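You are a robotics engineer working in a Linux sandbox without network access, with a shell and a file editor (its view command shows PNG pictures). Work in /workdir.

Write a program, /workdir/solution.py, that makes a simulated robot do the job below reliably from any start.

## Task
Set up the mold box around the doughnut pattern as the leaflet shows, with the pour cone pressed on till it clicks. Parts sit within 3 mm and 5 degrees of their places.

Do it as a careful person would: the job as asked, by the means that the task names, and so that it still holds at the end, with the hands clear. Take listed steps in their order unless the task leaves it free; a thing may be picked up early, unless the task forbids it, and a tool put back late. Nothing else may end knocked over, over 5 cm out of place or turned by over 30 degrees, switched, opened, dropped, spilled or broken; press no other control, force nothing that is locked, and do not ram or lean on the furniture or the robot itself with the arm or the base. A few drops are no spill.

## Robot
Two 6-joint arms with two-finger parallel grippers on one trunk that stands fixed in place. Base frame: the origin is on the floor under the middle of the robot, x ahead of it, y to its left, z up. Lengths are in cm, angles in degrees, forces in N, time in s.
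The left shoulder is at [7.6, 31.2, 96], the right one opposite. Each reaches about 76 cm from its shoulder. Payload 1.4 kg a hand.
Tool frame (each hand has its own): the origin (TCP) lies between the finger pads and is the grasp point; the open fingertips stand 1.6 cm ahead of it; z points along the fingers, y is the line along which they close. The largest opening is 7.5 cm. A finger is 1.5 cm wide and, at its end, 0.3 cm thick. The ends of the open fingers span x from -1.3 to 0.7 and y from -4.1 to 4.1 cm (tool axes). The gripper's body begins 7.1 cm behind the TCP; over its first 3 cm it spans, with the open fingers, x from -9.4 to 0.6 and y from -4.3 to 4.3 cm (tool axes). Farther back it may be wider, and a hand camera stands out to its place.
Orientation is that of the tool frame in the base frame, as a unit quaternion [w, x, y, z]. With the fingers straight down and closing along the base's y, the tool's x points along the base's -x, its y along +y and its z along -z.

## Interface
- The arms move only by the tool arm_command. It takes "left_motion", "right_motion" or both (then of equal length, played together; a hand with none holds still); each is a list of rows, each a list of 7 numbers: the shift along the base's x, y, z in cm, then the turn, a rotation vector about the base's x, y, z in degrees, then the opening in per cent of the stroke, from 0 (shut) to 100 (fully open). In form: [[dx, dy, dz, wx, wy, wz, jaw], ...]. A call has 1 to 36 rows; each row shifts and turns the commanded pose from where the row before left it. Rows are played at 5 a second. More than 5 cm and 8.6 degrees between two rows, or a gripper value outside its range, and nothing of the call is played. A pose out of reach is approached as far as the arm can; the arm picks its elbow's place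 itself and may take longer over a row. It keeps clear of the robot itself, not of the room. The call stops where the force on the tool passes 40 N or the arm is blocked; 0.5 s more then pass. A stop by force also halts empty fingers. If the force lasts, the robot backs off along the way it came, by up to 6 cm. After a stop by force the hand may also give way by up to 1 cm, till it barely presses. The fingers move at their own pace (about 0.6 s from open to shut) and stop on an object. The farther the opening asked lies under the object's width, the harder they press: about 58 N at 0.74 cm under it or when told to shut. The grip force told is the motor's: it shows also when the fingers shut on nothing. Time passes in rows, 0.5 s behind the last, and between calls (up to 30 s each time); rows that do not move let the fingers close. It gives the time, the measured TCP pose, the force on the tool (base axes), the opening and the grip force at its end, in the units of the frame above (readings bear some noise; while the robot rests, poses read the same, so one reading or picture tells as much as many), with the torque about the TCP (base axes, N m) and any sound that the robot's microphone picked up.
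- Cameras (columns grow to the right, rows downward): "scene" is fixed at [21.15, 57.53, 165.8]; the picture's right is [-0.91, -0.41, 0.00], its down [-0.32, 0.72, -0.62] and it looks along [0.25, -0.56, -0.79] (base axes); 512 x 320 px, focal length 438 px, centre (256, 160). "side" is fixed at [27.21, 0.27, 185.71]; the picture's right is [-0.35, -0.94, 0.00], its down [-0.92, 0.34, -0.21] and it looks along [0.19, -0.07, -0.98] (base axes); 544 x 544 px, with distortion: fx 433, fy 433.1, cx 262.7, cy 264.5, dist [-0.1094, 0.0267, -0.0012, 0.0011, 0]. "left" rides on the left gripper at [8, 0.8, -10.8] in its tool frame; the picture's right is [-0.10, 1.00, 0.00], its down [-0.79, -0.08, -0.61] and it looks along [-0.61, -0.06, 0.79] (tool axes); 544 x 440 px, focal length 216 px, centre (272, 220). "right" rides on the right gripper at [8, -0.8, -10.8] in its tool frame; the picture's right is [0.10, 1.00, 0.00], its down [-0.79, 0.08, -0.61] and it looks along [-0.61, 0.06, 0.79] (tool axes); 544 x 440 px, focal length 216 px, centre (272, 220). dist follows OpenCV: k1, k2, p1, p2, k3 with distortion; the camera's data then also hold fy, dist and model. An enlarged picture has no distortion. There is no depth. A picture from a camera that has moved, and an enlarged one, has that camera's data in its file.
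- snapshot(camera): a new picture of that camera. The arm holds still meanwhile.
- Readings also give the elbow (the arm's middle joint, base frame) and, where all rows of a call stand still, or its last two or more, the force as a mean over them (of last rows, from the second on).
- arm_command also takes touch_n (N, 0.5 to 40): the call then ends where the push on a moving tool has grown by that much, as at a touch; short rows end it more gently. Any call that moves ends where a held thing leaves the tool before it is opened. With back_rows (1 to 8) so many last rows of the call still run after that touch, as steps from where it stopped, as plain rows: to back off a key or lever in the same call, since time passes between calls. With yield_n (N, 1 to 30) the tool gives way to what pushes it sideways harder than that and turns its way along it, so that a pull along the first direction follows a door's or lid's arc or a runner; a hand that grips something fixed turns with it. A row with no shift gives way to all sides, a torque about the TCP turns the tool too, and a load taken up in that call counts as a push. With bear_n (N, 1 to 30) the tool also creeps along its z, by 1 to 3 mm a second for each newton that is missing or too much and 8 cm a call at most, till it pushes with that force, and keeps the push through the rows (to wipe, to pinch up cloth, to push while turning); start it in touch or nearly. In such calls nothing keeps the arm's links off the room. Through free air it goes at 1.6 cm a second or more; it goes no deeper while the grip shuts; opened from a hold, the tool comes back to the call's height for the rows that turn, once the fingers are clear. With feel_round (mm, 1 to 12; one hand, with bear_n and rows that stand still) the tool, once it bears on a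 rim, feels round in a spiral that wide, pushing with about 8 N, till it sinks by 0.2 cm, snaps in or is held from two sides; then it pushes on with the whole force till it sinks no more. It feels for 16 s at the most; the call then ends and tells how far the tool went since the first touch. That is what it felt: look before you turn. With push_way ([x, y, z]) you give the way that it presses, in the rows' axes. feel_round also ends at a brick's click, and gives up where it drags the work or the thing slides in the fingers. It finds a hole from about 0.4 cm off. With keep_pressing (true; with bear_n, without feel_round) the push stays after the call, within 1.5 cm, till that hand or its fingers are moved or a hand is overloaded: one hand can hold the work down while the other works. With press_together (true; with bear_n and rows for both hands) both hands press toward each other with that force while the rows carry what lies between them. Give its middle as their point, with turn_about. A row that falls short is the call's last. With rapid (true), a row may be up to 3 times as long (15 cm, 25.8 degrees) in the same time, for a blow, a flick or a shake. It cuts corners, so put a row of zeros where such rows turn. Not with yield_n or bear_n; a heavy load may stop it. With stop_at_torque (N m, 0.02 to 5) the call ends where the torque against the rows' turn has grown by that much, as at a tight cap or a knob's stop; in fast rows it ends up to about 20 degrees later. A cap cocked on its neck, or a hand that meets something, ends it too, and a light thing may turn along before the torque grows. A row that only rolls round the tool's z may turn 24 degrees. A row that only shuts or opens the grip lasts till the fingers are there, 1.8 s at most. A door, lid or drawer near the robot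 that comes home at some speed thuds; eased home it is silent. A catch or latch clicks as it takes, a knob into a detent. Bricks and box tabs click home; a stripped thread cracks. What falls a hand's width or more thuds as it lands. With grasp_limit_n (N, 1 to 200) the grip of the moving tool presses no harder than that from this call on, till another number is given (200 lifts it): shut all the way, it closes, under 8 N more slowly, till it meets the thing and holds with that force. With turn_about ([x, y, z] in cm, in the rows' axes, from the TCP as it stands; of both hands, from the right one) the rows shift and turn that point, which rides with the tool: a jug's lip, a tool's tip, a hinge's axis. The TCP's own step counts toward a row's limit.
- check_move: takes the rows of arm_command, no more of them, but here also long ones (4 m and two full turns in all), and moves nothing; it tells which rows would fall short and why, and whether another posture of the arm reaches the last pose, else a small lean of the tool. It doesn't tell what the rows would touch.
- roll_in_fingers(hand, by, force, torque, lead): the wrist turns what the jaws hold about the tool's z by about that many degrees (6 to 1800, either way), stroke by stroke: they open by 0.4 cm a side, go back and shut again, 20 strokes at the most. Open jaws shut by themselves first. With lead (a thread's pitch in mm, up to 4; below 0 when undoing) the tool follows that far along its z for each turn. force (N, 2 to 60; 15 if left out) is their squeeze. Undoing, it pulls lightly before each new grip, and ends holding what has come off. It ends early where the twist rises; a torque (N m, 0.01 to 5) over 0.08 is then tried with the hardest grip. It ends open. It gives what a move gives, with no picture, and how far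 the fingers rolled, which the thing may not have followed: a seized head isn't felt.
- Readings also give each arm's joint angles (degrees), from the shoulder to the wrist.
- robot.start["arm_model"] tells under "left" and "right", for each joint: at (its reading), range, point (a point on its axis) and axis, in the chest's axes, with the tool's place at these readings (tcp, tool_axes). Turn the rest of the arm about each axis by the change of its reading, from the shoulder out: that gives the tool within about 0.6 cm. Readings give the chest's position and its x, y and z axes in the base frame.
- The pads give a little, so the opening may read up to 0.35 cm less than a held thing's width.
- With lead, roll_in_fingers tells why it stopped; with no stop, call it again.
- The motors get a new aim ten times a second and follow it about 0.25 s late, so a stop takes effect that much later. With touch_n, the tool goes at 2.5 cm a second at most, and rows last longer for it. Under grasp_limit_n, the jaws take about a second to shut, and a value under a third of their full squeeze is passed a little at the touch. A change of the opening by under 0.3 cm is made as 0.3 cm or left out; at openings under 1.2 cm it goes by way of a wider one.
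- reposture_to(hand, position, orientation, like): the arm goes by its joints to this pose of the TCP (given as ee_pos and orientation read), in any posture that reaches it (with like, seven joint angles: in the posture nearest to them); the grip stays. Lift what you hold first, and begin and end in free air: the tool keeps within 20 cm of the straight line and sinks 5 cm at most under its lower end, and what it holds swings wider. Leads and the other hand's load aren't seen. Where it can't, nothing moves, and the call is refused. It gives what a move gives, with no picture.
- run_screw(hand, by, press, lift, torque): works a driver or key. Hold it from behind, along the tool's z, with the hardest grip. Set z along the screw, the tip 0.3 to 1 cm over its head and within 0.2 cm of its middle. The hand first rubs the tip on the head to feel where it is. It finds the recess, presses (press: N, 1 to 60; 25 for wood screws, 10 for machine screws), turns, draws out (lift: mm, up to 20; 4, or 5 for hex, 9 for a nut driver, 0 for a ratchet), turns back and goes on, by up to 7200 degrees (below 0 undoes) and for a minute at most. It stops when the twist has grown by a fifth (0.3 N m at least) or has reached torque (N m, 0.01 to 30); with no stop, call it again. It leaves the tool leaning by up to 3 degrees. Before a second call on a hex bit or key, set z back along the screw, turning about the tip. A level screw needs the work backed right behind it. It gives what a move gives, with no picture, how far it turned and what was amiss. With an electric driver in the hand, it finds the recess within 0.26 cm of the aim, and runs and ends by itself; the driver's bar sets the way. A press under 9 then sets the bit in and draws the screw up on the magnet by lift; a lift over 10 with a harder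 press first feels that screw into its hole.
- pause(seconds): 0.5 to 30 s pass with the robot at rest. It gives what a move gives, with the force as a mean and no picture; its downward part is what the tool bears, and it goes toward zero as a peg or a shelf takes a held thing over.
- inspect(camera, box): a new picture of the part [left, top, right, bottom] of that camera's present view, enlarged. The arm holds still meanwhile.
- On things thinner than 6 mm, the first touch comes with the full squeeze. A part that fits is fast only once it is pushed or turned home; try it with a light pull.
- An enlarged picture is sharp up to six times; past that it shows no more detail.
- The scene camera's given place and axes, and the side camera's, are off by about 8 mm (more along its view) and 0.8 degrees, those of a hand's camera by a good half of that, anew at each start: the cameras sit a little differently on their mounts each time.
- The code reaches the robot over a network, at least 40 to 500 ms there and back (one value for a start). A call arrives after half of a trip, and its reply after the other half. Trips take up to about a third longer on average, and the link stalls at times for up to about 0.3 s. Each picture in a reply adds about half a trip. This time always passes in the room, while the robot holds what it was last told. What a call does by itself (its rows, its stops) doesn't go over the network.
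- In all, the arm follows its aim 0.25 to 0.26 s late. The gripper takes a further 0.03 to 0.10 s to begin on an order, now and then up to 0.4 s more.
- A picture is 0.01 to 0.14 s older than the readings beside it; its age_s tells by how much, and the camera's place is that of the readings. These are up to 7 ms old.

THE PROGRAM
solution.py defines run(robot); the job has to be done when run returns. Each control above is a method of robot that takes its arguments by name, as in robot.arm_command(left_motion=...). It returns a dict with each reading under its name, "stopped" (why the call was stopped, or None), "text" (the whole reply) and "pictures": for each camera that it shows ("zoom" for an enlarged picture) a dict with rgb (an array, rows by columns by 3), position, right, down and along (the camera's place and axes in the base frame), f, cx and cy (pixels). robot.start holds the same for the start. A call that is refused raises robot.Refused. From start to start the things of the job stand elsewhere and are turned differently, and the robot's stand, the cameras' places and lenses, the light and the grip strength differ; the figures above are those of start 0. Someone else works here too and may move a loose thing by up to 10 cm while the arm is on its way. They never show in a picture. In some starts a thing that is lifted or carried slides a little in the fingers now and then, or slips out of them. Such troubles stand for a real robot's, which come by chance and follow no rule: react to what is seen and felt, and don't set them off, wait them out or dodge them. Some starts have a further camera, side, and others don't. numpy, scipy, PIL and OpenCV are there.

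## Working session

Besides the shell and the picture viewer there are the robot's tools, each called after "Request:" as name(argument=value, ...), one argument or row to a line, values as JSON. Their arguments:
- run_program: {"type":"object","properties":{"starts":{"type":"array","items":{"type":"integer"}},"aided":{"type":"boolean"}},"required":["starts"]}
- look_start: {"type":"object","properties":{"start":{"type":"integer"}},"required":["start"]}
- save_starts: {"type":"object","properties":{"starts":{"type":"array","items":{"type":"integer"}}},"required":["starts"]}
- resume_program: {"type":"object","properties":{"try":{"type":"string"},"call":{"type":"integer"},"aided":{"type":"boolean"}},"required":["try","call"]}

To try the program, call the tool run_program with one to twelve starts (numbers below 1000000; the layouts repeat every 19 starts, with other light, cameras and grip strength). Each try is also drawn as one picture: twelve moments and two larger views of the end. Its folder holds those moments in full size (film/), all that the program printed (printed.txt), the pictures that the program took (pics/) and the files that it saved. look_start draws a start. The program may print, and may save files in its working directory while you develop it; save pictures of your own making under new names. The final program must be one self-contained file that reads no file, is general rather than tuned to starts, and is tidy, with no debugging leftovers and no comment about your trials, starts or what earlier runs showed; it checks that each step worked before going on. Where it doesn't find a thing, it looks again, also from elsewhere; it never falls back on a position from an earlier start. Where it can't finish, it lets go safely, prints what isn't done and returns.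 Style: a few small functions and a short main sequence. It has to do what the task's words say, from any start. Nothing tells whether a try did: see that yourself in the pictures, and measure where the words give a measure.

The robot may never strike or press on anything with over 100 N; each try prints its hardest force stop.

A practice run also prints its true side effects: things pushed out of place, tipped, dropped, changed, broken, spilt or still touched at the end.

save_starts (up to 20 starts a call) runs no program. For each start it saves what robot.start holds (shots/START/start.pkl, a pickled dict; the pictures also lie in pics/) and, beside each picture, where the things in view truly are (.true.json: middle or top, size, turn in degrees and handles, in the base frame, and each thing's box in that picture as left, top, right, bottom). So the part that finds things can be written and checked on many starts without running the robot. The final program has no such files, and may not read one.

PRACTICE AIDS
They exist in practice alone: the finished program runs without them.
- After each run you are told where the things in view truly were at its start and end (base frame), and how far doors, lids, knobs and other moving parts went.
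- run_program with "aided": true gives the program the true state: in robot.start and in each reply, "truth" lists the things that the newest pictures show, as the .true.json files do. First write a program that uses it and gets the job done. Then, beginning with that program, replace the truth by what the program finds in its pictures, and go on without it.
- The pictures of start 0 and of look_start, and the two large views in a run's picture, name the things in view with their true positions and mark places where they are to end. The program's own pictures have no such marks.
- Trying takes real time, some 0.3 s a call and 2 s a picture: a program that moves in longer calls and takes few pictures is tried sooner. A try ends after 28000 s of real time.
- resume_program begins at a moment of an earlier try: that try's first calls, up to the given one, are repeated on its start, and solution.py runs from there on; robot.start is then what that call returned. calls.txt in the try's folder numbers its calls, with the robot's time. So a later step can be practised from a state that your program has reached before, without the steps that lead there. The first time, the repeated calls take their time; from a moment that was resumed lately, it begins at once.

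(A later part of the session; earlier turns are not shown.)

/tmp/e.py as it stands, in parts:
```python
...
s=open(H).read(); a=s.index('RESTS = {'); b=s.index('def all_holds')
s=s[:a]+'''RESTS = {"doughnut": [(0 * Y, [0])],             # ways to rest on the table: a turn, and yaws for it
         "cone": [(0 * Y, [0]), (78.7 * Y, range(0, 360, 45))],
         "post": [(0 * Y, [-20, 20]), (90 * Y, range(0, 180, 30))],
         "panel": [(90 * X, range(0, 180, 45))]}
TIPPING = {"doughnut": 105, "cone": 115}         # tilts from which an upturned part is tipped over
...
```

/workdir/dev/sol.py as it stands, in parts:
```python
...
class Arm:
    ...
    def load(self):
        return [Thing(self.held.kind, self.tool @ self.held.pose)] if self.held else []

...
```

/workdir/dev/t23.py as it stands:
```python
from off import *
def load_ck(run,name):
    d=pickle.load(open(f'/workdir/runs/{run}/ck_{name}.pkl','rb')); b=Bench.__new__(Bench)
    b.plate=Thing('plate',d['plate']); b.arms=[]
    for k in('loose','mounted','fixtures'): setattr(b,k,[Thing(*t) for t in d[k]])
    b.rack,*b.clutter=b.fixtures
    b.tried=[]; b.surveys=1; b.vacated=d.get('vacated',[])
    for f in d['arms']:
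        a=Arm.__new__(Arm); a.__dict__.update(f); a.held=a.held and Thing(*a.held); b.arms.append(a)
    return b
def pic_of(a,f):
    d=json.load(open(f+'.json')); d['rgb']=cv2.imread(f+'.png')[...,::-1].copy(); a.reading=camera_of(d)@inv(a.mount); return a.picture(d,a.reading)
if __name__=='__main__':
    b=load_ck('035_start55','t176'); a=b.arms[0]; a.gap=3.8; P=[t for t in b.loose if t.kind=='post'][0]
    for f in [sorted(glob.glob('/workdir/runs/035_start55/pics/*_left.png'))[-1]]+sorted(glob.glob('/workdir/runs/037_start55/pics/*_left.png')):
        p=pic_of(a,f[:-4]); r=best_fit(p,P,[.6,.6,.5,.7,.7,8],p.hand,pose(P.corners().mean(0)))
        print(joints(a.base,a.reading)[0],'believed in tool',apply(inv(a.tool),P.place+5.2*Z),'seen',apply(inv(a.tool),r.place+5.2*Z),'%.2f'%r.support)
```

```bash
cd /workdir/dev; cat src/80_handling.py src/90_main.py; cat debug.py m2.py m1.py
```

```text
# ---------------------------------------------------------------- choosing and taking parts

SQUEEZE = {"doughnut": 5, "cone": 200, "post": 200, "panel": 200}
PUSH = {"doughnut": 2, "cone": 4, "post": 4, "panel": 1.5}
STARTED = {"doughnut": (0.55, 0.55, 1.6), "cone": (0.5, 0.5, 0.75),      # offsets from the seat of a
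           "post": (0.5, 0.5, 0.9), "panel": (0.8, 0.5, 5.2)}            # part that has found its way in
ASIDES = [(0, 0), (0.2, 0.1), (0, 0), (-0.2, -0.1), (0.2, -0.2), (-0.2, 0.2),
          (0.4, 0.2), (-0.4, -0.2), (0, 0)]
RESTS = {"doughnut": [(0 * Y, [0])],             # ways to rest on the table: a turn, and yaws for it
         "cone": [(0 * Y, [0]), (78.7 * Y, range(0, 360, 45))],
         "post": [(0 * Y, [-20, 20]), (90 * Y, range(0, 180, 30))],
         "panel": [(90 * X, range(0, 180, 45))]}
ON_EDGE = [pose(turn=Z * angle) @ pose([11, y, 2], Y * 105) @ pose(-Z * HEIGHT["doughnut"] / 2)
           for angle in (0, 90, 180, 270) for y in (-3, 0, 3)]       # the doughnut, beside the plate


def all_holds(bench, kind, rough=False):
    return [(arm, cost + 1.5 * sum(arm is used and norm(change(grip, old)) < 8
                                   for used, old in bench.tried), grip)
            for arm in bench.arms for cost, grip in grips(kind, rough)]


def choose(bench, kind):
    """The part for the farthest free seat, picked so that the rest can be set too, and its plan.

    A part that has come to rest on the plate is in the way, so it goes first.
    """
    parts, holds = [part for part in bench.loose if part.kind == kind], all_holds(bench, kind)
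    if not parts:
        raise Trouble("no %s was found" % kind)
    stray = next((part for part in parts if bench.on_plate(part)), None)
    parts = [stray] if stray else parts
    takings = [stances(holds, kind, part.pose, STRAIGHT, bench.obstacles(part)) for part in parts]
    settings = [stances(holds, kind, seat, entries(kind), bench.obstacles(stray))
                for seat in bench.free_seats(kind)]
    plans = [[best_transfer(holds, taking, setting) for taking in takings] for setting in settings]
    first = min(itertools.permutations(range(len(parts))), key=lambda order: sum(
        min(25 - 2 * turn, row[k].cost) for turn, (row, k) in enumerate(zip(plans, order))))[0]
    part, plan = parts[first], plans[0][first]
    if plan.cost > min(stance[0] for stance in settings[0]) + 4:
        plan = min([plan, *relays(bench, part, holds, settings[0])], key=lambda each: each.cost)
    if plan.cost == np.inf:
        raise Trouble("the %s is out of reach" % kind)
    return part, plan


def on_table(part):
    return raised(part.pose, TABLE - part.corners()[:, 2].min())


def resting_places(bench, part):
    """Poses in which a part can be left in the rack or on bare table, or from which it is tipped over."""
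    rests = [(115 * Y, range(0, 360, 30))] if upturned(part) else RESTS[part.kind]
    spots = [on_table(Thing(part.kind, pose([x, y, 0], Z * yaw) @ pose(turn=turn)
                            @ pose(-Z * HEIGHT[part.kind] / 2)))
             for x, y in bench.vacated + [part.middle[:2]] for turn, yaws in rests for yaw in yaws]
    if part.kind == "panel":
        spots += [bench.rack.pose @ slot for slot in RACK_SLOTS]
    if part.kind == "doughnut" and upturned(part):
        spots = [bench.plate.pose @ spot for spot in ON_EDGE]
    return [spot for spot in spots
            if clearance(apply(raised(spot, 2), surface(part.shape, 0.5)), bench.obstacles(part)) > 0.6]


def relays(bench, part, holds, settings):
    """Plans to shift a part to a resting place from which it can go to its seat."""
    kind, obstacles = part.kind, bench.obstacles(part)
    rough = all_holds(bench, kind, rough=True)
    skews = (0, 8, -8) if kind in ("post", "panel") else (0,)
    if kind == "post" and 45 < tilt_of(part.pose) < 135:
        skews = (0, 15, -15, 30, -30, 45, -45, 58, -58)
    takings = stances(rough, kind, part.pose, STRAIGHT, obstacles, skews)
    rough, takings = ([each for each, taking in zip(table, takings) if taking[0] < np.inf]
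                      for table in (rough, takings))
    for spot in resting_places(bench, part) if rough else []:
        plan = best_transfer(rough, takings, stances(rough, kind, spot, STRAIGHT, obstacles))
        if plan.cost < np.inf:
            onward = best_transfer(holds, stances(holds, kind, spot, STRAIGHT, obstacles), settings)
            yield plan._replace(cost=plan.cost + 1 + min(onward.cost, 12))


def sighting(bench, arm, part, spread):
    """A part as the hand's camera shows it from where it is now, or None."""
    picture = arm.look()
    if not bench.align(arm, picture) and bench.on_plate(part) and not bench.align(arm, picture, 0.9):
        return None
    hiding = bench.screens(part) + picture.hand
    seen = best_fit(arm.zoom(picture, part.corners(), 35), part, spread, hiding, pose(part.middle))
    return seen if seen.support > 0.45 else None


def approach(bench, arm, part, grip):
    """Brings the open fingers around a part, measuring it anew on the way."""
    tool, narrow = part.pose @ grip, width(Thing(part.kind, inv(grip)))
    rise = (part.corners() - apply(tool, 1.6 * Z)) @ (backed(tool, 1) - tool)[:3, 3]
    arm.trim = np.eye(4)
    arm.jaw = min(STROKE, narrow + 2 * max(np.arange(0.9, 1.8, 0.2), key=lambda margin: min(
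        margin, clearance(apply(tool, hand_points(narrow + 2 * margin)), bench.obstacles(part)) + 0.3)))
    bench.come_to(arm, backed(tool, rise.max() + 2.5), part)
    for _ in range(2):
        seen = sighting(bench, arm, part, [0.6, 0.6, 0.5, 1.2, 1.2, 8])
        if seen is None:
            bench.loose.remove(part)
            raise Trouble("the %s is not where it was" % part.kind)
        arm.trim = raised(arm.trim, part.middle[2] - seen.middle[2])
        part.pose = slid(part, seen).pose
        arm.settle(backed(part.pose @ grip, rise.max() + 1.5), 0.2)
    arm.move(part.pose @ grip, pace=1.0)
    arm.shiver([part.pose @ grip] * 8, 0.5, fade=True)


def take(bench, part, plan):
    """Picks a part up."""
    arm, grip, reach = plan.arm, plan.grip, inv(part.pose) @ plan.start @ plan.grip
    bench.park(bench.partner(arm))
    approach(bench, arm, part, reach)
    miss = change(np.eye(4), inv(arm.tool) @ part.pose @ reach)
    if norm(miss[:3]) > 1.2:
        raise Trouble("the fingers did not get to the %s" % part.kind)
    held = Thing(part.kind, changed(np.eye(4), miss * [1, 0, 1, 0, 1, 0]) @ inv(grip))
    bench.loose.remove(part)
    arm.grip(0, SQUEEZE[part.kind])
    if not 0.6 * width(held) < arm.gap < width(held) + (0.3 if plan.stages else 0.6):
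        raise Trouble("the grasp missed the %s" % part.kind)
    bench.vacated.append(part.middle[:2])
    arm.held = held
    arm.move(backed(arm.tool, 2.5), pace=0.8)


def see_held(arm, picture):
    """Measures how the part lies in the fingers, where it may have slid or swung."""
    guess, fits = arm.load[0], []
    zoom = arm.zoom(picture, guess.corners(), 35)
    for swing in (0, 10, -10, 22, -22):
        swung = guess.moved(arm.tool @ pose(turn=Y * swing) @ inv(arm.tool))
        fits.append(best_fit(zoom, swung, [0.5, 0.05, 0.5, 0.3, 5, 0.3], picture.hand, arm.tool))
        if fits[-1].support > 0.72:
            break
    seen = max(fits, key=lambda found: found.support - 0.05 * (found is not fits[0]))
    if seen.support > 0.5:
        arm.held.pose = inv(arm.tool) @ seen.pose


# ---------------------------------------------------------------- setting parts

def offset_from(arm, frame):
    return apply(inv(frame), arm.load[0].place)


def take_aim(bench, arm, frame):
    """Holds the part at a pose, and measures the plate and the part from there."""
    arm.move(arm.carrying(frame))
    arm.settle(arm.carrying(frame), 0.15)
    picture = arm.look()
    bench.align(arm, picture, 0.12) or bench.align(arm, picture, 0.4)
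    see_held(arm, picture)


def enter(arm, seat, stages):
    """Leads the held part through the stages; gives the last one in the base frame."""
    stages = [(rows, seat @ frame, seat[:3, :3] @ push) for rows, frame, push in stages]
    arm.move(arm.carrying(stages[0][1]))
    arm.settle(arm.carrying(stages[0][1]))
    arm.guide(*stages, size=0.4)
    return stages[-1]


def lower(arm, stage, goal, force):
    """Lowers the held part from a stage to a pose, step by step; tells whether it has followed.

    A part that is caught on its way either holds the hand back or swings against a rising force.
    """
    frames = between(stage[1], goal, int(norm(change(stage[1], goal)[:3]) / 1.3) + 1)
    for frame in frames:
        arm.guide(stage, stage := (7, frame, -Z * force))
        resisted = frame is not frames[-1] and arm.force[2] > force + 2.5
        if resisted or arm.load[0].place[2] > frame[2, 3] + 0.7:
            return False
    return True


def click_home(arm, seat):
    """Presses the cone down, harder each time, till it clicks."""
    for force in (10, 15, 20, 26, 32, 38):
        if not arm.clicked:
            arm.guide((0, seat, -Z * (force - 6)), (4, seat, -Z * force), size=0.2)
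    return arm.clicked


def let_go(arm):
    """Eases off, opens the fingers and draws the hand clear."""
    arm.shiver([arm.tool] * 5, 0.3, fade=True)
    arm.held = None
    arm.grip(min(STROKE, arm.gap + 1.5))
    arm.move(backed(arm.tool, 4), pace=1.0)


def roll_over(arm, spot):
    """Draws the doughnut on edge over the plate's rim, which swings it icing up between the fingers."""
    way = -spot[:3, 2] * [1, 1, 0]
    arm.guide((0, spot, 0 * Z), (8, pose(1.5 * way) @ spot, 2 * way),
              (22, pose(6.2 * way) @ spot, way - Z))


def put_down(bench, arm, spot):
    """Leaves the held part at a resting place."""
    part = Thing(arm.held.kind, spot)
    bench.come_to(arm, arm.carrying(raised(spot, 3)))
    take_aim(bench, arm, raised(spot, 2))
    arm.settle(arm.carrying(raised(spot, 2)))
    lower(arm, (0, raised(spot, 2), 0 * Z), spot, 2)
    if part.kind == "doughnut" and upturned(part):
        roll_over(arm, spot)
    let_go(arm)
    if upturned(part):
        bench.survey()
    else:
        bench.loose.append(part)


def send_home(arm, seat, stage, last):
    """Takes the held part from the last stage of its entry on down; tells whether it has got there."""
    kind = arm.held.kind
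    if (np.abs(offset_from(arm, seat)) > STARTED[kind]).any():
        return False
    if not lower(arm, stage, seat @ last, PUSH[kind]):
        return False
    return click_home(arm, seat) if kind == "cone" else offset_from(arm, seat @ last)[2] < 0.5


def set_in(bench, arm, seat, stages, last):
    """Brings the held part into its seat and lets go of it; each new attempt is a little aside."""
    above, signs = raised(seat @ stages[0][1], 1.3), np.zeros(3)
    arm.travel(raised(arm.carrying(above), 2) @ pose(-3 * Z))
    picture = arm.look()
    if not (bench.align(arm, picture) or bench.align(arm, picture, 0.9)):
        raise Trouble("the base plate is not where it was")
    for aside in ASIDES:
        take_aim(bench, arm, above)
        arm.clicked = False
        stage = enter(arm, seat @ pose(signs * [*aside, 0]), stages)
        signs = signs if signs.any() else -np.sign(offset_from(arm, seat))
        if send_home(arm, seat, stage, last):
            return let_go(arm)
        arm.move(raised(arm.tool, max(1.2, above[2, 3] - arm.load[0].place[2] - 1)), pace=0.5)
    raise Trouble("the %s did not go in" % arm.held.kind)


def check_seated(bench, arm, part):
    """Looks whether a part has stayed in its seat. For the cone, the click has told."""
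    if part.kind != "cone":
        seen = sighting(bench, arm, part, [0.25, 0.25, 0.5, 0.7, 0.7, 1])
        clear = seen and (part.kind != "panel" or seen.support > 0.72)
        if not clear or norm(seen.middle - part.middle) > 0.4:
            raise Trouble("the %s was not seen in its seat" % part.kind)


def advance(bench, kind):
    """Moves one part of a kind to its seat, or at least to where it can be taken better."""
    part, plan = choose(bench, kind)
    bench.tried.append((plan.arm, plan.grip))
    take(bench, part, plan)
    if plan.stages:
        set_in(bench, plan.arm, plan.goal, plan.stages, plan.last)
        check_seated(bench, plan.arm, Thing(kind, plan.goal))
        bench.mounted.append(Thing(kind, plan.goal))
        bench.tried = []
    else:
        put_down(bench, plan.arm, plan.goal)


def put_back(bench, arm):
    """Leaves the held part at the handiest resting place."""
    part, hold = arm.load[0], [(arm, 0, inv(arm.held.pose))]
    arm.move(raised(arm.tool, 2), pace=0.6)
    rated = [stances(hold, part.kind, spot, STRAIGHT, bench.obstacles())[0]
             for spot in resting_places(bench, part)]
    cost, spot, *_ = min(rated, key=lambda stance: stance[0], default=(np.inf, None))
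    if cost == np.inf:
        raise Trouble("there is no place to leave the %s" % part.kind)
    put_down(bench, arm, spot)


def withdraw(bench, arm):
    """Sets down whatever is still in the fingers, right below them, and parks the arm."""
    for part in arm.load:
        lower(arm, (0, part.pose, 0 * Z), on_table(part), 1)
    if arm.jaw == 0:
        let_go(arm)
    bench.park(arm)


# ---------------------------------------------------------------- the job

ROUNDS = 10                      # how often to look afresh, after a setback or to check the result
ATTEMPTS = 8                     # how often to pick parts up for one seat


def worked(step, *arguments):
    """Runs a step and tells whether it went through."""
    try:
        step(*arguments)
    except Trouble as trouble:
        print("Setback: %s." % trouble)
        return False
    return True


def assemble(bench):
    while bench.wanting() and len(bench.tried) < ATTEMPTS:
        advance(bench, bench.wanting()[0])


def clear_hands(bench):
    for arm in sorted(bench.arms, key=lambda arm: arm.tool[2, 3]):
        if arm.held:
            worked(put_back, bench, arm)
        worked(withdraw, bench, arm) or worked(withdraw, bench, arm)


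def run(robot):
    bench = Bench(robot)
    for _ in range(ROUNDS):
        surveyed = worked(bench.survey)
        if not bench.wanting() or len(bench.tried) >= ATTEMPTS:
            break
        if surveyed:
            worked(assemble, bench)
        clear_hands(bench)
    clear_hands(bench)
    left = ", ".join(bench.wanting())
    print("Not done. Still to be set: %s." % left if left else "The mold box is set up.")
import pickle, time, os
np.set_printoptions(precision=2,suppress=True,linewidth=200)
_fit=fit; DBG={'n':0,'on':True}
def overlay(pic,things,others=()):
    im=np.clip(pic.rgb*130,0,255).astype(np.uint8)
    for k,t in enumerate(things):
        P,N=outline(pic,t,[o for o in others if o is not t])
        for u in pic.project(P): cv2.circle(im,tuple(int(v) for v in np.round(u*16)),10,((255,0,0),(0,255,0))[k%2],-1,cv2.LINE_AA,4)
    return im
def fit(picture,thing,spread,others=(),span=12,pivot=None,riders=()):
    r=_fit(picture,thing,spread,others,span,pivot,riders)
    if DBG['on']:
        DBG['n']+=1; os.makedirs('fits',exist_ok=True); name='fits/%03d_%s'%(DBG['n'],thing.kind)
        G=[r]+[t.moved(r.pose@inv(thing.pose)) for t in riders]; im=overlay(picture,G,list(others)+G); cv2.putText(im,'%d %s %.2f %d'%(DBG['n'],thing.kind,r.support,r.count),(4,18),0,0.6,(255,255,0),2)
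        cv2.imwrite(name+'.jpg',im[...,::-1],[1,92])
        P=thing.pose if pivot is None else pivot
        if DBG.get('all'): print('  fit',DBG['n'],thing.kind,'%.2f'%r.support,int(r.count),'sw %.1f'%r.swell,change(np.eye(4),inv(P)@r.pose@inv(thing.pose)@P))
    return r
def quiet(f):
    def g(*a,**k):
        was=DBG['on']; DBG['on']=False
        try: return f(*a,**k)
        finally: DBG['on']=was
    return g
Bench.survey=quiet(Bench.survey)
def showplan(p):
    c,a,g,s,e=p
    return 'NONE' if a is None else f"{a.side} cost {c:.1f} tilt {180-tilt_of(g):.0f} along {g[0,3]:.1f} heading {yaw_of(s):.0f}>{yaw_of(e):.0f}"
def tail(arm): 
    t=arm.reply['text']; i=t.find('clock'); return t[:i][:300].replace('\n',' ')
class Proxy:
    def __init__(s,r,n=0): s.r=r; s.n=n; s.start=r.start; s.Refused=r.Refused; s.log=open('replies.txt','w')
    def __getattr__(s,k):
        def f(**a):
            s.n+=1; x=getattr(s.r,k)(**a)
            if k not in('snapshot','inspect'): s.log.write(f'--- {s.n} {k}\n'+x['text']+'\n'); s.log.flush()
            return x
        return f
def checkpoint(b,name,**extra):
    T=lambda L:[(t.kind,t.pose) for t in L]
    d=dict(plate=b.plate.pose,loose=T(b.loose),mounted=T(b.mounted),fixtures=T([b.rack]+b.clutter),vacated=b.vacated,extra=extra,n=b.arms[0].robot.n,
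           arms=[{k:((v.kind,v.pose) if k=='held' and v else v) for k,v in a.__dict__.items() if k not in('robot','reply')} for a in b.arms])
    pickle.dump(d,open(f'ck_{name}.pkl','wb')); None
def restore(robot,blob):
    import base64; d=pickle.loads(base64.b64decode(blob)); b=Bench.__new__(Bench); robot.n=d['n']
    b.plate=Thing('plate',d['plate']); b.arms=[]
    for k in('loose','mounted','fixtures'): setattr(b,k,[Thing(*t) for t in d[k]])
    b.rack,*b.clutter=b.fixtures
    b.tried=[]; b.surveys=1; b.vacated=d.get('vacated',[])
    if 'vacated' not in d: b.mounted=[t.moved(b.plate.pose) for t in b.mounted]
    for f in d['arms']:
        a=Arm.__new__(Arm); a.sag=np.zeros(6); a.held=None; a.clicked=False; a.__dict__.update(f); a.robot=robot; a.held=a.held and Thing(*a.held); b.arms.append(a)
    return b,d['extra']
def tail(arm):
    return ' '.join(l for l in arm.reply['text'].split('\n') if not l.startswith(('left','right','chest','clock')))[:330]
_send=Arm.send; SENDS=[]
def send(s,*a,**k):
    r=_send(s,*a,**k); SENDS.append((s.side,s.base,s.aim,s.reading,s.reply[s.side+'_ft_force'],np.array(s.reply[s.side+'_wrist_torque']),s.reply[s.side+'_joint angles'],s.sag.copy())); pickle.dump(SENDS,open('sends.pkl','wb')); return r
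Arm.send=send

_best_fit=best_fit
def best_fit(picture,thing,spread,others,pivot=None):
    was=DBG['on']; DBG['on']=False; r=_best_fit(picture,thing,spread,others,pivot); DBG['on']=was
    DBG['n']+=1; os.makedirs('fits',exist_ok=True); name='fits/%03d_%s'%(DBG['n'],thing.kind)
    im=overlay(picture,[r],others); cv2.putText(im,'%d %s %.2f %d'%(DBG['n'],thing.kind,r.support,r.count),(4,18),0,0.6,(255,255,0),2); cv2.imwrite(name+'.jpg',im[...,::-1],[1,90])
    P=thing.pose if pivot is None else pivot; d=change(np.eye(4),inv(P)@r.pose@inv(thing.pose)@P)
    if DBG.get('all'): print('  bfit',DBG['n'],thing.kind,'held' if pivot is not None else '','%.2f'%r.support,int(r.count),d.round(1))
    pickle.dump((picture.data,picture.camera,picture.data['rgb'][5,5]/picture.rgb[5,5],(thing.kind,thing.pose),spread,[(o.kind,o.pose) for o in others],pivot),open(name+'.pkl','wb'))
    return r
def log(*a):
    print(*a,file=open('log.txt','a'))
    if DBG.get('loud'): print(*a)
def showplan(p):
    if p.cost>99: return 'NONE'
    return f"{p.arm.side[0]}{p.cost:.1f} t{180-tilt_of(p.grip):.0f} a{p.grip[0,3]:.0f} h{yaw_of(p.start@p.grip@pose(turn=Y*180)):.0f}>{yaw_of(p.goal@p.grip@pose(turn=Y*180)):.0f} {p.start[:2,3].round(0)}>{p.goal[:2,3].round(0)}"+(' L%.0f'%tilt_of(p.last) if tilt_of(p.last)>1 else '')+('' if p.stages else ' RELAY')
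_choose=choose
def choose(b,kind):
    r=_choose(b,kind); log('#%d'%b.arms[0].robot.n,kind,showplan(r[1])); return r
_enter=enter
def enter(arm,seat,stages):
    r=_enter(arm,seat,stages); o=offset_from(arm,seat); k=arm.held.kind
    if True: log('  entered',o,(abs(o)<STARTED[k]).all())
    return r
_let_go=let_go
def let_go(arm):
    if arm.held: log('  letgo z %.2f'%arm.load[0].place[2])
    _let_go(arm)
_sighting=sighting
def sighting(b,arm,part,spread):
    r=_sighting(b,arm,part,spread); log('  seated' if spread[0]<.3 else '  seen',None if r is None else ((r.middle-part.middle).round(2),'%.2f'%r.support)); return r
_align=Bench.align
def align(b,arm,picture,doubt=0.3):
    t=arm.tool; r=_align(b,arm,picture,doubt)
    import sys; who=sys._getframe(1).f_code.co_name
    if who!='sighting' or not r: log('    align',who,doubt,r and change(t,arm.tool).round(1))
    return r
Bench.align=align
_advance=advance
def advance(b,kind):
    checkpoint(b,'%d'%b.arms[0].robot.n)
    try: _advance(b,kind)
    except Trouble as e:
        print('#%d'%b.arms[0].robot.n,end=' '); log('TROUBLE',b.arms[0].robot.n,e); checkpoint(b,'t%d'%b.arms[0].robot.n); raise
_survey=Bench.survey; SKIP=[]
def survey(b):
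    if SKIP: SKIP.pop(); return
    DBG['surveys']=DBG.get('surveys',0)+1
    if DBG['surveys']>DBG.get('max',6): raise SystemExit
    if b.surveys: checkpoint(b,'s%d'%b.arms[0].robot.n)
    _survey(b); log('  merits',MERITS); MERITS.clear(); log('survey',len(b.loose),len(b.mounted),[(t.kind,t.middle.round(1),round(tilt_of(t.pose))) for t in b.loose if 1<tilt_of(t.pose)<179])
Bench.survey=survey
_Bench=Bench; _run=run
def run(robot):
    global Bench
    robot=Proxy(robot)
    if 'BLOBS' in globals():
        import base64
        def gap(item):
            d=pickle.loads(base64.b64decode(item[1])); return sum(norm(a['reading'][:3,3]-robot.start[a['side']+'_ee_pos']) for a in d['arms'])
        BLOBNAME,BLOB=min(BLOBS,key=gap)
        b,x=restore(robot,BLOB); Bench=lambda r:b
        if not BLOBNAME.startswith(('t','s')): SKIP.append(1)
    try: _run(robot)
    except SystemExit: print('dev stop')

MERITS=[]; _confirm=confirm
def confirm(g,*a):
    import sys
    r=_confirm(g,*a)
    if 'survey' in (sys._getframe(1).f_code.co_name,sys._getframe(2).f_code.co_name) and sys._getframe(1).f_code.co_name not in('find_rack','find_parts'): MERITS.append(round(float(r[0]),2))
    return r
```

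```bash
cd /workdir/dev; cp /workdir/solution.py /workdir/dev/sol_062dev.py; cat src/*.py > /tmp/new.py; diff <(head -n $(grep -n '^import pickle, time, os' sol_062dev.py | cut -d: -f1) sol_062dev.py) /tmp/new.py; cat t22.py t25.py t49.py
```

```text
649a650
>         """Measures where the TCP lies before the camera, which is not quite where it is said to be."""
652,654c653,657
<         tips, roots = Thing("fingertips", self.tool, tips), Thing("palm", self.tool, roots)
<         tips = fit(self.zoom(picture, tips.corners(), 20), tips, [0.4] * 6, [roots], span=24)
<         if tips.support > 0.35:
---
>         tips = Thing("fingertips", self.tool, tips)
>         zoom = self.zoom(picture, tips.corners(), 25)
>         tips = best_fit(zoom, tips, [0.6] * 3 + [0.4] * 3, [Thing("palm", tips.pose, roots)])
>         tips = fit(zoom, tips, [0.3] * 6, [Thing("palm", tips.pose, roots)], span=8)
>         if tips.support > 0.45:
1084c1087,1088
<         return [thing for thing in self.things(but) if thing.kind != "clutter"]
---
>         return [thing for thing in self.things(but) if thing.kind != "clutter"] \
>             + [Thing("slab", raised(self.plate.pose, -0.2))]
1124d1127
<             arm.see_fingertips(picture)
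1130a1134,1135
>             if arm.tcp_seen is None:
>                 arm.see_fingertips(picture)
1194,1219c1199,1200
<     def candidates(self, pictures, kind, missing):
<         """What may be parts of a kind, as (merit, part): standing ones, and if need be fallen ones."""
<         colour, heights, size, _ = LOOKS[kind]
<         known, rated = self.screens(), []
<         if kind != "panel":
<             rated += [confirm(Thing(kind, pose([x, y, TABLE])), pictures, known, 0.5 + size / 4,
<                               (0, 30, 60) if kind == "post" else (0,))
<                       for x, y in blobs(pictures, colour, heights, size, known, 3 * missing + 2)]
<             rated = [(merit, part) for merit, part in rated if self.level(part) == 0]
<         if sum(merit > 0.75 for merit, _ in rated) < missing or kind == "cone":
<             rated += [confirm(Thing(kind, raised(seat, lift)), pictures, known, 0.3)
<                       for seat in self.free_seats(kind)
<                       for lift in (np.arange(0, 5.5, 0.7) if kind == "panel" else (0,))]
<             places = [(x, y, TABLE + height) for height in (1, 3.2)
<                       for x, y in blobs(pictures, kind, (height,), size + 0.4, known, missing + 3)]
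<             places += [apply(seat, Z * 1.3 * HEIGHT[kind]) for seat in self.free_seats(kind)]
<             guesses = [hunt(kind, np.array(place), pictures, known) for place in places]
<             guesses += [polished(guess, pictures, known) for guess in guesses]
<             guesses = [rested(guess, self.level(guess)) for guess in guesses] \
<                 + [guess for guess in guesses if kind == "post" and self.on_plate(guess)]
<             rated += [confirm(guess, pictures, known) for guess in guesses]
<         if kind == "doughnut":                   # with no icing in view, it looks much like wood
<             rated = [(merit, oriented(part, pictures, known)) for merit, part in rated]
<             rated = [(merit - 0.3 * upturned(part), part) for merit, part in rated]
<         return [(merit - 0.3 * ramp(norm(part.middle - self.plate.place), 45, 60), part)
<                 for merit, part in rated]
---
>     def missing(self, kind):
>         return len(self.free_seats(kind)) - sum(part.kind == kind for part in self.loose)
1221,1224c1202,1230
<     def find_parts(self, pictures, kind):
<         """Finds the parts of a kind that are not accounted for; some may turn out to be seated."""
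<         missing = len(self.free_seats(kind)) - sum(part.kind == kind for part in self.loose)
<         rated = self.candidates(pictures, kind, missing) if missing > 0 else []
---
>     def standing(self, pictures, kind):
>         """What may be parts of a kind that stand on the table, as (merit, part)."""
>         colour, heights, size, _ = LOOKS[kind]
>         rated = [confirm(Thing(kind, pose([x, y, TABLE])), pictures, self.screens(), 0.5 + size / 4,
>                          (0, 30, 60) if kind == "post" else (0,))
>                  for x, y in blobs(pictures, colour, heights, size, self.things(), 14 if kind == "post" else 5)]
>         return [(merit, part) for merit, part in rated if self.level(part) == 0]
> 
>     def strayed(self, pictures, kind):
>         """What may be parts of a kind that have fallen, or are in or on their seats, as (merit, part)."""
>         size, known, free = LOOKS[kind][2] + 0.4, self.things(), self.free_seats(kind)
>         places = [(x, y, TABLE + height) for height in (1, 3.2)
>                   for x, y in blobs(pictures, kind, (height,), size, known, self.missing(kind) + 3)]
>         places += [apply(seat, Z * 1.3 * HEIGHT[kind]) for seat in free]
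>         guesses = [hunt(kind, np.array(place), pictures, known) for place in places]
>         guesses += [polished(guess, pictures, self.screens()) for guess in guesses]
>         guesses = [rested(guess, self.level(guess)) for guess in guesses] \
>             + [guess for guess in guesses if kind == "post" and self.on_plate(guess)]
>         return [confirm(guess, pictures, self.screens()) for guess in guesses] + [
>             confirm(Thing(kind, raised(seat, lift)), pictures, self.screens(), 0.3)
>             for seat in free for lift in (np.arange(0, 5.5, 0.7) if kind == "panel" else (0,))]
> 
>     def adopt(self, pictures, rated, enough):
>         """Takes the best of these finds for parts that are missing; some may turn out to be seated."""
>         for k, (merit, part) in enumerate(rated):
>             if part.kind == "doughnut":          # with no icing in view, it looks much like wood
>                 part = oriented(part, pictures, self.screens())
>                 merit -= 0.3 * upturned(part)
>             rated[k] = merit - 0.3 * ramp(norm(part.middle - self.plate.place), 45, 60), part
1225a1232
>             kind = part.kind
1228c1235
<             if merit > LOOKS[kind][3] and missing and new:
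---
>             if merit > enough and new and self.missing(kind) > 0:
1234c1241,1248
<                 missing -= 1
---
> 
>     def find_parts(self, pictures, kind):
>         """Finds the parts of a kind that are not accounted for. A fallen cone may pass for standing."""
>         standing = self.standing(pictures, kind) if kind != "panel" and self.missing(kind) > 0 else []
>         if kind != "cone":
>             self.adopt(pictures, list(standing), 0.75)
>         if self.missing(kind) > 0:
>             self.adopt(pictures, standing + self.strayed(pictures, kind), LOOKS[kind][3])
1351c1365
<     hiding = bench.screens(part) + picture.hand + [Thing("slab", raised(bench.plate.pose, -0.2))]
---
>     hiding = bench.screens(part) + picture.hand
1597d1610
< import pickle, time, os
from off import *
import sys,re
from multiprocessing import Pool
_c=sol.confirm; LOG=[]
def confirm(g,*a):
    r=_c(g,*a); LOG.append((g.kind,r[0],r[1]))
    if os.environ.get('V'): print('   ',g.kind,g.middle.round(1),round(tilt_of(g.pose)),'%.2f'%r[0],r[1].middle.round(1),round(yaw_of(r[1].pose)))
    return r
sol.confirm=confirm
def go(run):
    t0=time.time(); LOG.clear(); b=replay(run); b.survey(); n=int(run.split('start')[1])%19
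    P,L,rack,_=world(n); s=''; M=P@inv(b.plate.pose)
    for t in L:
        c=[x.moved(M) for x in b.loose if x.kind==t.kind]
        d=min((x.place[:2]-t.place[:2] for x in c),key=norm) if c else np.array([99,99])
        s+=' %s%.1f'%(t.kind[:2],norm(d))
    m=''
    for k in('panels','doughnut','cone','post'):
        T=[rack.place] if k=='panels' else [t.middle for t in L if t.kind==k]
        g=[(min(norm(x.moved(M).middle[:2]-t[:2]) for t in T),v) for kk,v,x in LOG if kk==k]
        m+=' %s %.2f/%.2f'%(k[:3],min(max([v for kk,v,x in LOG if kk==k and norm(x.moved(M).middle[:2]-t[:2])<1.5],default=0) for t in T),max([v for d,v in g if d>3],default=0))
    return f'{run} {len(b.loose)} {[len(a.sightings) for a in b.arms]}{s} |{m} %.0fs'%(time.time()-t0)
if __name__=='__main__':
    for t in (Pool(2).imap if len(sys.argv)>2 else map)(go,sys.argv[1:]): print(t)
from t23 import *
import sys
def resurvey(run,ck,show=True):
    b=load_ck(run,ck); n=pickle.load(open(f'/workdir/runs/{run}/ck_{ck}.pkl','rb'))['n']
    calls=[l.split() for l in open(f'/workdir/runs/{run}/calls.txt')]
    skip=sum(c[-1] in('snapshot','inspect') for c in calls[:n])
    R=Replay(run); R.files=R.files[skip-(sum(c[-1] in('snapshot','inspect') for c in calls)-len(R.files)):]
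    sol.Arm.travel=sol.Arm.settle=lambda *a,**k:None
    for a in b.arms: a.robot=R; a.gap=7.5; a.held=None
    keep={}
    if int(run[:3])<43: sol.Arm.see_fingertips=lambda *a:None
    _fp=sol.Bench.find_parts
    def fp(s,pics,kind): keep['p']=pics; _fp(s,pics,kind)
    sol.Bench.find_parts=fp
    t0=time.time(); b.survey(); sol.Bench.find_parts=_fp
    odd=[t for t in b.loose if tilt_of(t.pose)>1]
    print(run,'%.0fs'%(time.time()-t0),b.plate.place,round(yaw_of(b.plate.pose)),[len(a.sightings) for a in b.arms],len(b.loose),len(b.mounted),[(t.kind,(t.middle-b.plate.place).round(1),round(tilt_of(t.pose)),t.pose[:3,2].round(2)) for t in odd])
    ims=[]
    for t in odd:
        for p in showing(keep['p'],t,b.screens(t))[:4]:
            im=draw(p,[t],p.hand,3); u=(p.project(t.middle)*3).astype(int); u=np.clip(u,180,np.array(im.shape[1::-1])-180); ims.append(im[u[1]-180:u[1]+180,u[0]-180:u[0]+180])
    return b,ims
if __name__=='__main__':
    _c=sol.confirm
    def confirm(g,*a):
        r=_c(g,*a)
        if os.environ.get('V'): print('   ',g.kind,g.middle.round(1),round(tilt_of(g.pose)),'%.2f'%r[0])
        return r
    sol.confirm=confirm; ims=[]
    for a in sys.argv[1:]: ims+=resurvey(*a.split(':'))[1]
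    if ims: sheet(ims,'a',4)
from t25 import *
_c=sol.confirm
def confirm(g,pics,known,*a):
    r=_c(g,pics,known,*a)
    if g.kind==os.environ.get('K','post') and norm(g.middle[:2]-B[0].plate.place[:2])<12:
        print('   ',g.kind,(g.middle-B[0].plate.place).round(1),round(tilt_of(g.pose)),'%.2f'%r[0]); G.append((g,pics,known))
    return r
sol.confirm=confirm; B=[]; G=[]
_s=sol.Bench.survey
def s(b): B[:]=[b]; _s(b)
sol.Bench.survey=s
sol.Arm.see_fingertips=lambda *a:None
import off
_snap=Replay.snapshot
def snap(s,camera):
    while 'zoom' in s.files[0]: s.files.pop(0)
    return _snap(s,camera)
Replay.snapshot=snap
if __name__=='__main__':
    ims=[]
    for a in sys.argv[1:]:
        G.clear(); b,_=resurvey(*a.split(':')); g,pics,known=G[0]
        t=Thing(g.kind,sorted(b.plate.pose@seats(g.kind),key=lambda s:norm(s[:2,3]-g.place[:2]))[0]); known=[k for k in known if norm(k.place-t.place)>1]
        for p in showing(pics,t,known)[:4]:
            r=fit(p,t,[.3,.3,.2,.5,.5,8],known+p.hand,8,pose(t.middle)); im=draw(p,[r],known+p.hand,4); u=(p.project(t.middle)*4).astype(int); u=np.clip(u,180,np.array(im.shape[1::-1])-180); im=im[u[1]-180:u[1]+180,u[0]-180:u[0]+180].copy(); cv2.putText(im,'%.2f'%r.support,(5,25),0,.8,(255,255,0),2); ims.append(im)
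    sheet(ims,'a',4)
```

```bash
cd /workdir/dev; ls /workdir/runs/062_start116/ck_t* /workdir/runs/062_start112/ck_t*; cat /workdir/runs/062_start116/printed.txt | head -40; cat ck.sh rep.py; python3 - <<'E'
import pickle,glob,numpy as np
np.set_printoptions(precision=2,suppress=True,linewidth=200)
for r in sorted(glob.glob('/workdir/runs/062_*')):
    S=pickle.load(open(r+'/sends.pkl','rb')); s=np.abs(np.array([x[-1] for x in S]))
    print(r[-3:],np.percentile(s,99,axis=0),s.max(0))
E
```

```text
/workdir/runs/062_start112/ck_t151.pkl
/workdir/runs/062_start112/ck_t264.pkl
/workdir/runs/062_start112/ck_t467.pkl
/workdir/runs/062_start116/ck_t459.pkl
#459 Setback: the panel did not go in.
Setback: there is no place to leave the panel.
Setback: the left arm was stopped on its way.
Setback: the left arm was stopped on its way.
Setback: the left arm was stopped on its way.
Setback: the left arm was stopped on its way.
Setback: the left arm was stopped on its way.
Setback: the left arm was stopped on its way.
Setback: the left arm was stopped on its way.
Setback: the left arm was stopped on its way.
Setback: the left arm was stopped on its way.
Setback: the left arm was stopped on its way.
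Setback: the left arm was stopped on its way.
The mold box is set up.
#!/bin/bash
# usage: ck.sh run:name ... -> blob.py
echo "BLOBS=[" > /workdir/dev/blob.py
for a in "$@"; do r=${a%:*}; n=${a#*:}
echo "('$n','$(base64 -w0 /workdir/runs/$r/ck_$n.pkl)')," >> /workdir/dev/blob.py
python3 -c "import pickle;print('$r call',pickle.load(open('/workdir/runs/$r/ck_$n.pkl','rb'))['n'])"
done
echo "]" >> /workdir/dev/blob.py
import re,sys
t=open(f'/workdir/runs/{sys.argv[1]}/replies.txt').read().split('--- '); lo,hi=int(sys.argv[2]),int(sys.argv[3]); S=sys.argv[4] if len(sys.argv)>4 else 'right'
for b in t[1:]:
    n=int(b.split()[0])
    g=lambda k:re.search(k+r': (.*)',b).group(1)
    if lo<=n<=hi: print(n,g('clock'),g(S+'_ee_pos'),g(S+'_finger_gap'),g(S+'_gripper_force'),g(S+'_ft_force'),' '.join(l for l in b.split('\n')[1:] if not l.startswith(('left','right','chest','clock')))[:150])
105 [0.23 0.39 0.56 0.77 0.31 0.33] [0.29 0.39 0.59 0.81 0.32 0.39]
106 [0.45 0.85 1.8  1.3  0.29 0.3 ] [0.45 0.89 1.92 1.32 0.33 0.38]
107 [0.21 0.64 1.44 1.01 0.25 0.48] [0.27 0.65 1.47 1.13 0.28 0.48]
108 [0.26 0.27 0.92 0.62 0.37 0.35] [0.36 0.43 0.96 0.96 0.38 0.49]
109 [0.35 0.48 0.96 0.92 0.47 0.5 ] [0.42 0.5  0.96 0.96 0.48 0.56]
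110 [0.34 0.33 0.87 0.58 0.3  0.47] [0.46 0.46 0.93 0.59 0.44 0.63]
111 [0.97 0.78 1.57 2.29 1.26 0.39] [1.06 0.81 2.   2.29 1.49 0.48]
112 [0.49 1.69 1.2  8.31 3.58 1.2 ] [0.52 1.79 1.27 8.46 3.92 1.37]
113 [0.38 1.72 2.68 1.72 0.48 0.49] [0.38 1.92 2.88 1.92 0.68 0.54]
114 [0.44 0.96 1.7  1.64 0.63 0.61] [0.49 1.08 2.03 1.66 0.63 0.78]
115 [0.59 0.36 0.77 0.54 0.27 0.62] [0.64 0.62 0.95 0.62 0.32 0.69]
116 [ 0.62 11.82 17.29 13.18  1.45  0.96] [ 1.21 11.82 17.29 13.18  1.67  1.33]
```

```bash
cd /workdir/dev; python3 rep.py 062_start116 455 490 left | cut -c1-330; grep -A14 '^--- 470 ' /workdir/runs/062_start116/replies.txt | cut -c1-400; python3 - <<'E'
import pickle,glob,numpy as np
np.set_printoptions(precision=2,suppress=True,linewidth=200)
for r in ['106','111','113','114']:
    S=pickle.load(open('/workdir/runs/062_start%s/sends.pkl'%r,'rb')); s=np.abs(np.array([x[-1] for x in S]))
    k=np.argmax(s.max(1)); print(r,k,len(S))
    for i in range(k-8,k+3,2): print('  ',S[i][0],S[i][3][:3,3],np.array(S[i][6]),S[i][-1])
E
```

```text
455 1158.9 [40.7, 3.12, 85.44] 0.41 58.6 [1.1, -1.7, 0.5] 
456 1159.7 [40.61, 3.14, 85.0] 0.41 58.9 [-2.9, 1.4, 0.4] 
457 1160.5 [40.61, 3.11, 84.75] 0.41 59.3 [-1.1, 0.6, -0.6] 
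458 1161.3 [40.55, 3.01, 84.56] 0.41 59.1 [1.1, -1.6, 0.5] 
459 1163.5 [39.29, 3.53, 85.2] 0.41 59.2 [4.0, -2.2, -1.0] 
460 1164.7 [38.74, 3.64, 84.73] 0.41 58.8 [-4.2, 1.7, 1.2] 
461 1165.7 [38.42, 3.76, 84.48] 0.41 58.7 [-6.6, 2.9, 1.2] 
462 1166.5 [38.25, 3.83, 84.31] 0.41 59.1 [0.6, 0.1, 1.1] 
463 1167.7 [38.14, 3.86, 84.3] 1.91 0.1 [1.2, 0.2, 0.3] 
464 1168.5 [38.06, 3.89, 84.19] 1.91 0.1 [-1.4, 0.7, 0.0] 
465 1169.3 [37.88, 4.06, 84.91] 1.91 0.1 [0.8, 0.6, -1.2] 
466 1170.2 [37.75, 4.08, 85.8] 1.91 0.0 [6.7, -3.1, -0.2] 
467 1171.0 [37.53, 4.16, 86.59] 7.51 0.0 [4.4, -3.1, -0.8] 
468 1171.8 [37.46, 4.2, 86.99] 7.51 0.1 [-3.0, 2.0, -0.4] 
469 1172.6 [37.43, 4.14, 87.48] 7.51 0.0 [4.9, -1.9, -0.7] 
470 1173.4 [37.2, 4.12, 88.15] 7.51 0.1 [3.8, -1.4, -0.9] 
471 1174.2 [37.12, 4.18, 88.57] 7.51 0.1 [3.4, -1.0, 0.6] 
472 1175.1 [37.0, 4.18, 88.96] 7.51 0.0 [4.1, -2.5, -0.4] 
473 1175.9 [36.89, 4.22, 89.33] 7.51 0.0 [5.4, -2.0, -0.6] 
474 1176.7 [36.8, 4.25, 89.67] 7.51 0.0 [4.6, -2.2, -1.0] 
475 1177.5 [36.71, 4.3, 90.25] 7.51 0.1 [1.2, 1.1, -1.8] 
476 1179.9 [40.77, 6.98, 99.48] 7.51 0.1 [-0.7, 1.2, -0.8] 
477 1183.3 [40.77, 7.02, 99.65] 7.51 0.0 [-2.0, 1.2, 0.2] 
478 1186.7 [40.91, 7.17, 99.42] 7.51 0.1 [2.4, -2.2, 1.8] 
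481 1190.4 [44.53, 5.78, 96.37] 7.51 0.0 [0.3, -0.4, -0.8] 
482 1193.8 [44.49, 5.62, 96.56] 7.51 0.0 [1.7, -1.2, 0.8] 
483 1197.2 [44.61, 5.75, 96.43] 7.51 0.1 [1.9, -0.7, 0.3] 
485 1200.7 [46.37, 15.45, 97.02] 7.51 0.0 [2.0, -0.4, 1.0] 
486 1204.1 [46.43, 15.26, 96.94] 7.51 0.0 [-1.6, 0.1, -1.1] 
487 1207.5 [46.51, 15.38, 96.86] 7.51 0.1 [-1.7, -0.1, -1.1] 
488 1210.9 [46.47, 15.51, 96.89] 7.51 0.1 [2.0, -0.7, 1.0] 
490 1214.7 [43.26, 23.13, 100.78] 7.51 0.0 [0.0, -0.3, -0.2] 
--- 470 arm_command
clock: 1173.4
left_ee_pos: [37.2, 4.12, 88.15]
left_orientation: [-0.204, 0.007, 0.972, -0.115]
left_ft_force: [3.8, -1.4, -0.9]
left_wrist_torque: [-0.02, -0.02, -0.02]
left_finger_gap: 7.51
left_gripper_force: 0.1
left_joint angles: [28.2, 57.8, 0.0, 49.8, 87.9, 67.4, 24.2]
left_elbow: [27.51, 18.51, 110.09]
left hand out of reach, approached as far as the arm can: row 1 (row 1: joint 4 at its end (1 is at the shoulder); short by 1.1 cm and 0.0 degrees)
right_ee_pos: [30.0, -42.46, 100.99]
right_orientation: [0.107, -0.459, 0.88, 0.058]
right_ft_force: [-0.9, 1.1, 0.7]
right_wrist_torque: [0.02, -0.02, 0.01]
106 141 327
   right [53.89  5.   80.8 ] [ 42.3  54.3   0.   76.2   6.2 119.7  30.3] [-0.1  -0.16 -0.03 -0.32  0.02  0.23]
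   right [ 31.27 -41.94 101.02] [-26.4  -1.3   0.   97.9  78.7  73.5 -83.5] [0. 0. 0. 0. 0. 0.]
   left [ 47.97 -20.72  83.78] [ 53.1  66.7   0.   44.7  21.3 103.5   9.9] [0. 0. 0. 0. 0. 0.]
   left [ 47.89 -20.89  84.08] [ 53.1  66.1   0.   45.5  20.6 102.6   9.5] [ 0.02 -0.61  0.96 -0.91  0.06 -0.08]
   left [ 47.79 -20.72  79.84] [ 53.1  68.7   0.   50.2  13.2 103.    9.5] [ 0.06 -0.89  1.92 -1.32 -0.09  0.06]
   left [ 47.81 -20.79  79.74] [ 53.2  69.1   0.   49.5  13.6 102.9   9.4] [ 0.06 -0.89  1.92 -1.32 -0.09  0.06]
111 79 385
   left [46.89  2.39 86.71] [33.8 48.7  0.  60.5 54.9 91.2  7.9] [0. 0. 0. 0. 0. 0.]
   left [47.59  1.82 81.63] [33.8 53.6  0.  63.2 47.2 91.3  8. ] [0. 0. 0. 0. 0. 0.]
   left [47.51  1.52 81.61] [34.1 54.5  0.  61.5 48.5 91.3  8.1] [-0.25  0.81 -0.96  0.96  0.03  0.03]
   left [47.62  1.46 80.64] [34.1 56.1  0.  60.9 48.  91.2  7.9] [-0.2   0.79 -1.44  1.44  0.08  0.18]
   left [47.67  1.54 80.95] [34.  56.   0.  60.2 49.  91.2  7.9] [-0.23  0.78 -2.    2.29  0.13  0.19]
   left [47.59  1.54 77.62] [34.1 58.3  0.  63.8 42.9 91.2  7.9] [-0.24  0.74 -1.57  2.05  0.14  0.1 ]
113 160 343
   right [ 27.79 -38.87 101.13] [-25.   -9.    0.  104.6  80.4  71.7 -76. ] [0. 0. 0. 0. 0. 0.]
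   left [63.    4.41 82.46] [24.3 76.1  0.  21.8 48.2 91.8  6. ] [0. 0. 0. 0. 0. 0.]
   left [64.53  3.68 86.14] [24.3 71.2  0.  26.1 42.6 92.   5.9] [ 0.03  0.   -0.96  0.   -0.02 -0.03]
   left [64.15  3.87 85.11] [24.3 71.7  0.  26.8 42.9 92.   5.6] [-0.    0.96 -1.92  0.96 -0.04  0.09]
   left [64.41  3.6  80.  ] [24.4 75.5  0.  30.4 36.  91.8  5.7] [-0.04  1.92 -2.88  1.92  0.01 -0.13]
   left [64.15  3.72 79.61] [24.4 75.3  0.  31.5 35.8 91.8  5.8] [-0.04  1.92 -2.88  1.92  0.01 -0.13]
114 465 642
   left [52.26  0.05 80.61] [ 35.4  58.9   0.   57.2  41.5 106.6  34.5] [ 0.   -0.46  1.54 -1.64  0.37  0.12]
   left [57.26 27.35 84.27] [  1.5  48.9   0.   66.5  43.5  80.9 -18. ] [0. 0. 0. 0. 0. 0.]
   left [57.17 27.04 82.97] [  1.9  49.3   0.   69.   40.4  81.2 -17. ] [ 0.1  -0.41  0.48 -0.48  0.33  0.27]
   left [57.15 27.28 82.59] [  1.7  49.4   0.   69.7  39.5  81.2 -17.2] [ 0.1  -0.33  1.44 -1.1   0.38  0.44]
   left [56.94 27.29 78.51] [  1.6  52.8   0.   73.   33.4  81.1 -17.1] [ 0.07 -0.69  2.03 -1.18  0.25  0.33]
   left [56.93 27.24 78.46] [  1.7  52.8   0.   73.3  33.1  81.2 -17.1] [ 0.07 -0.69  2.03 -1.18  0.25  0.33]
```

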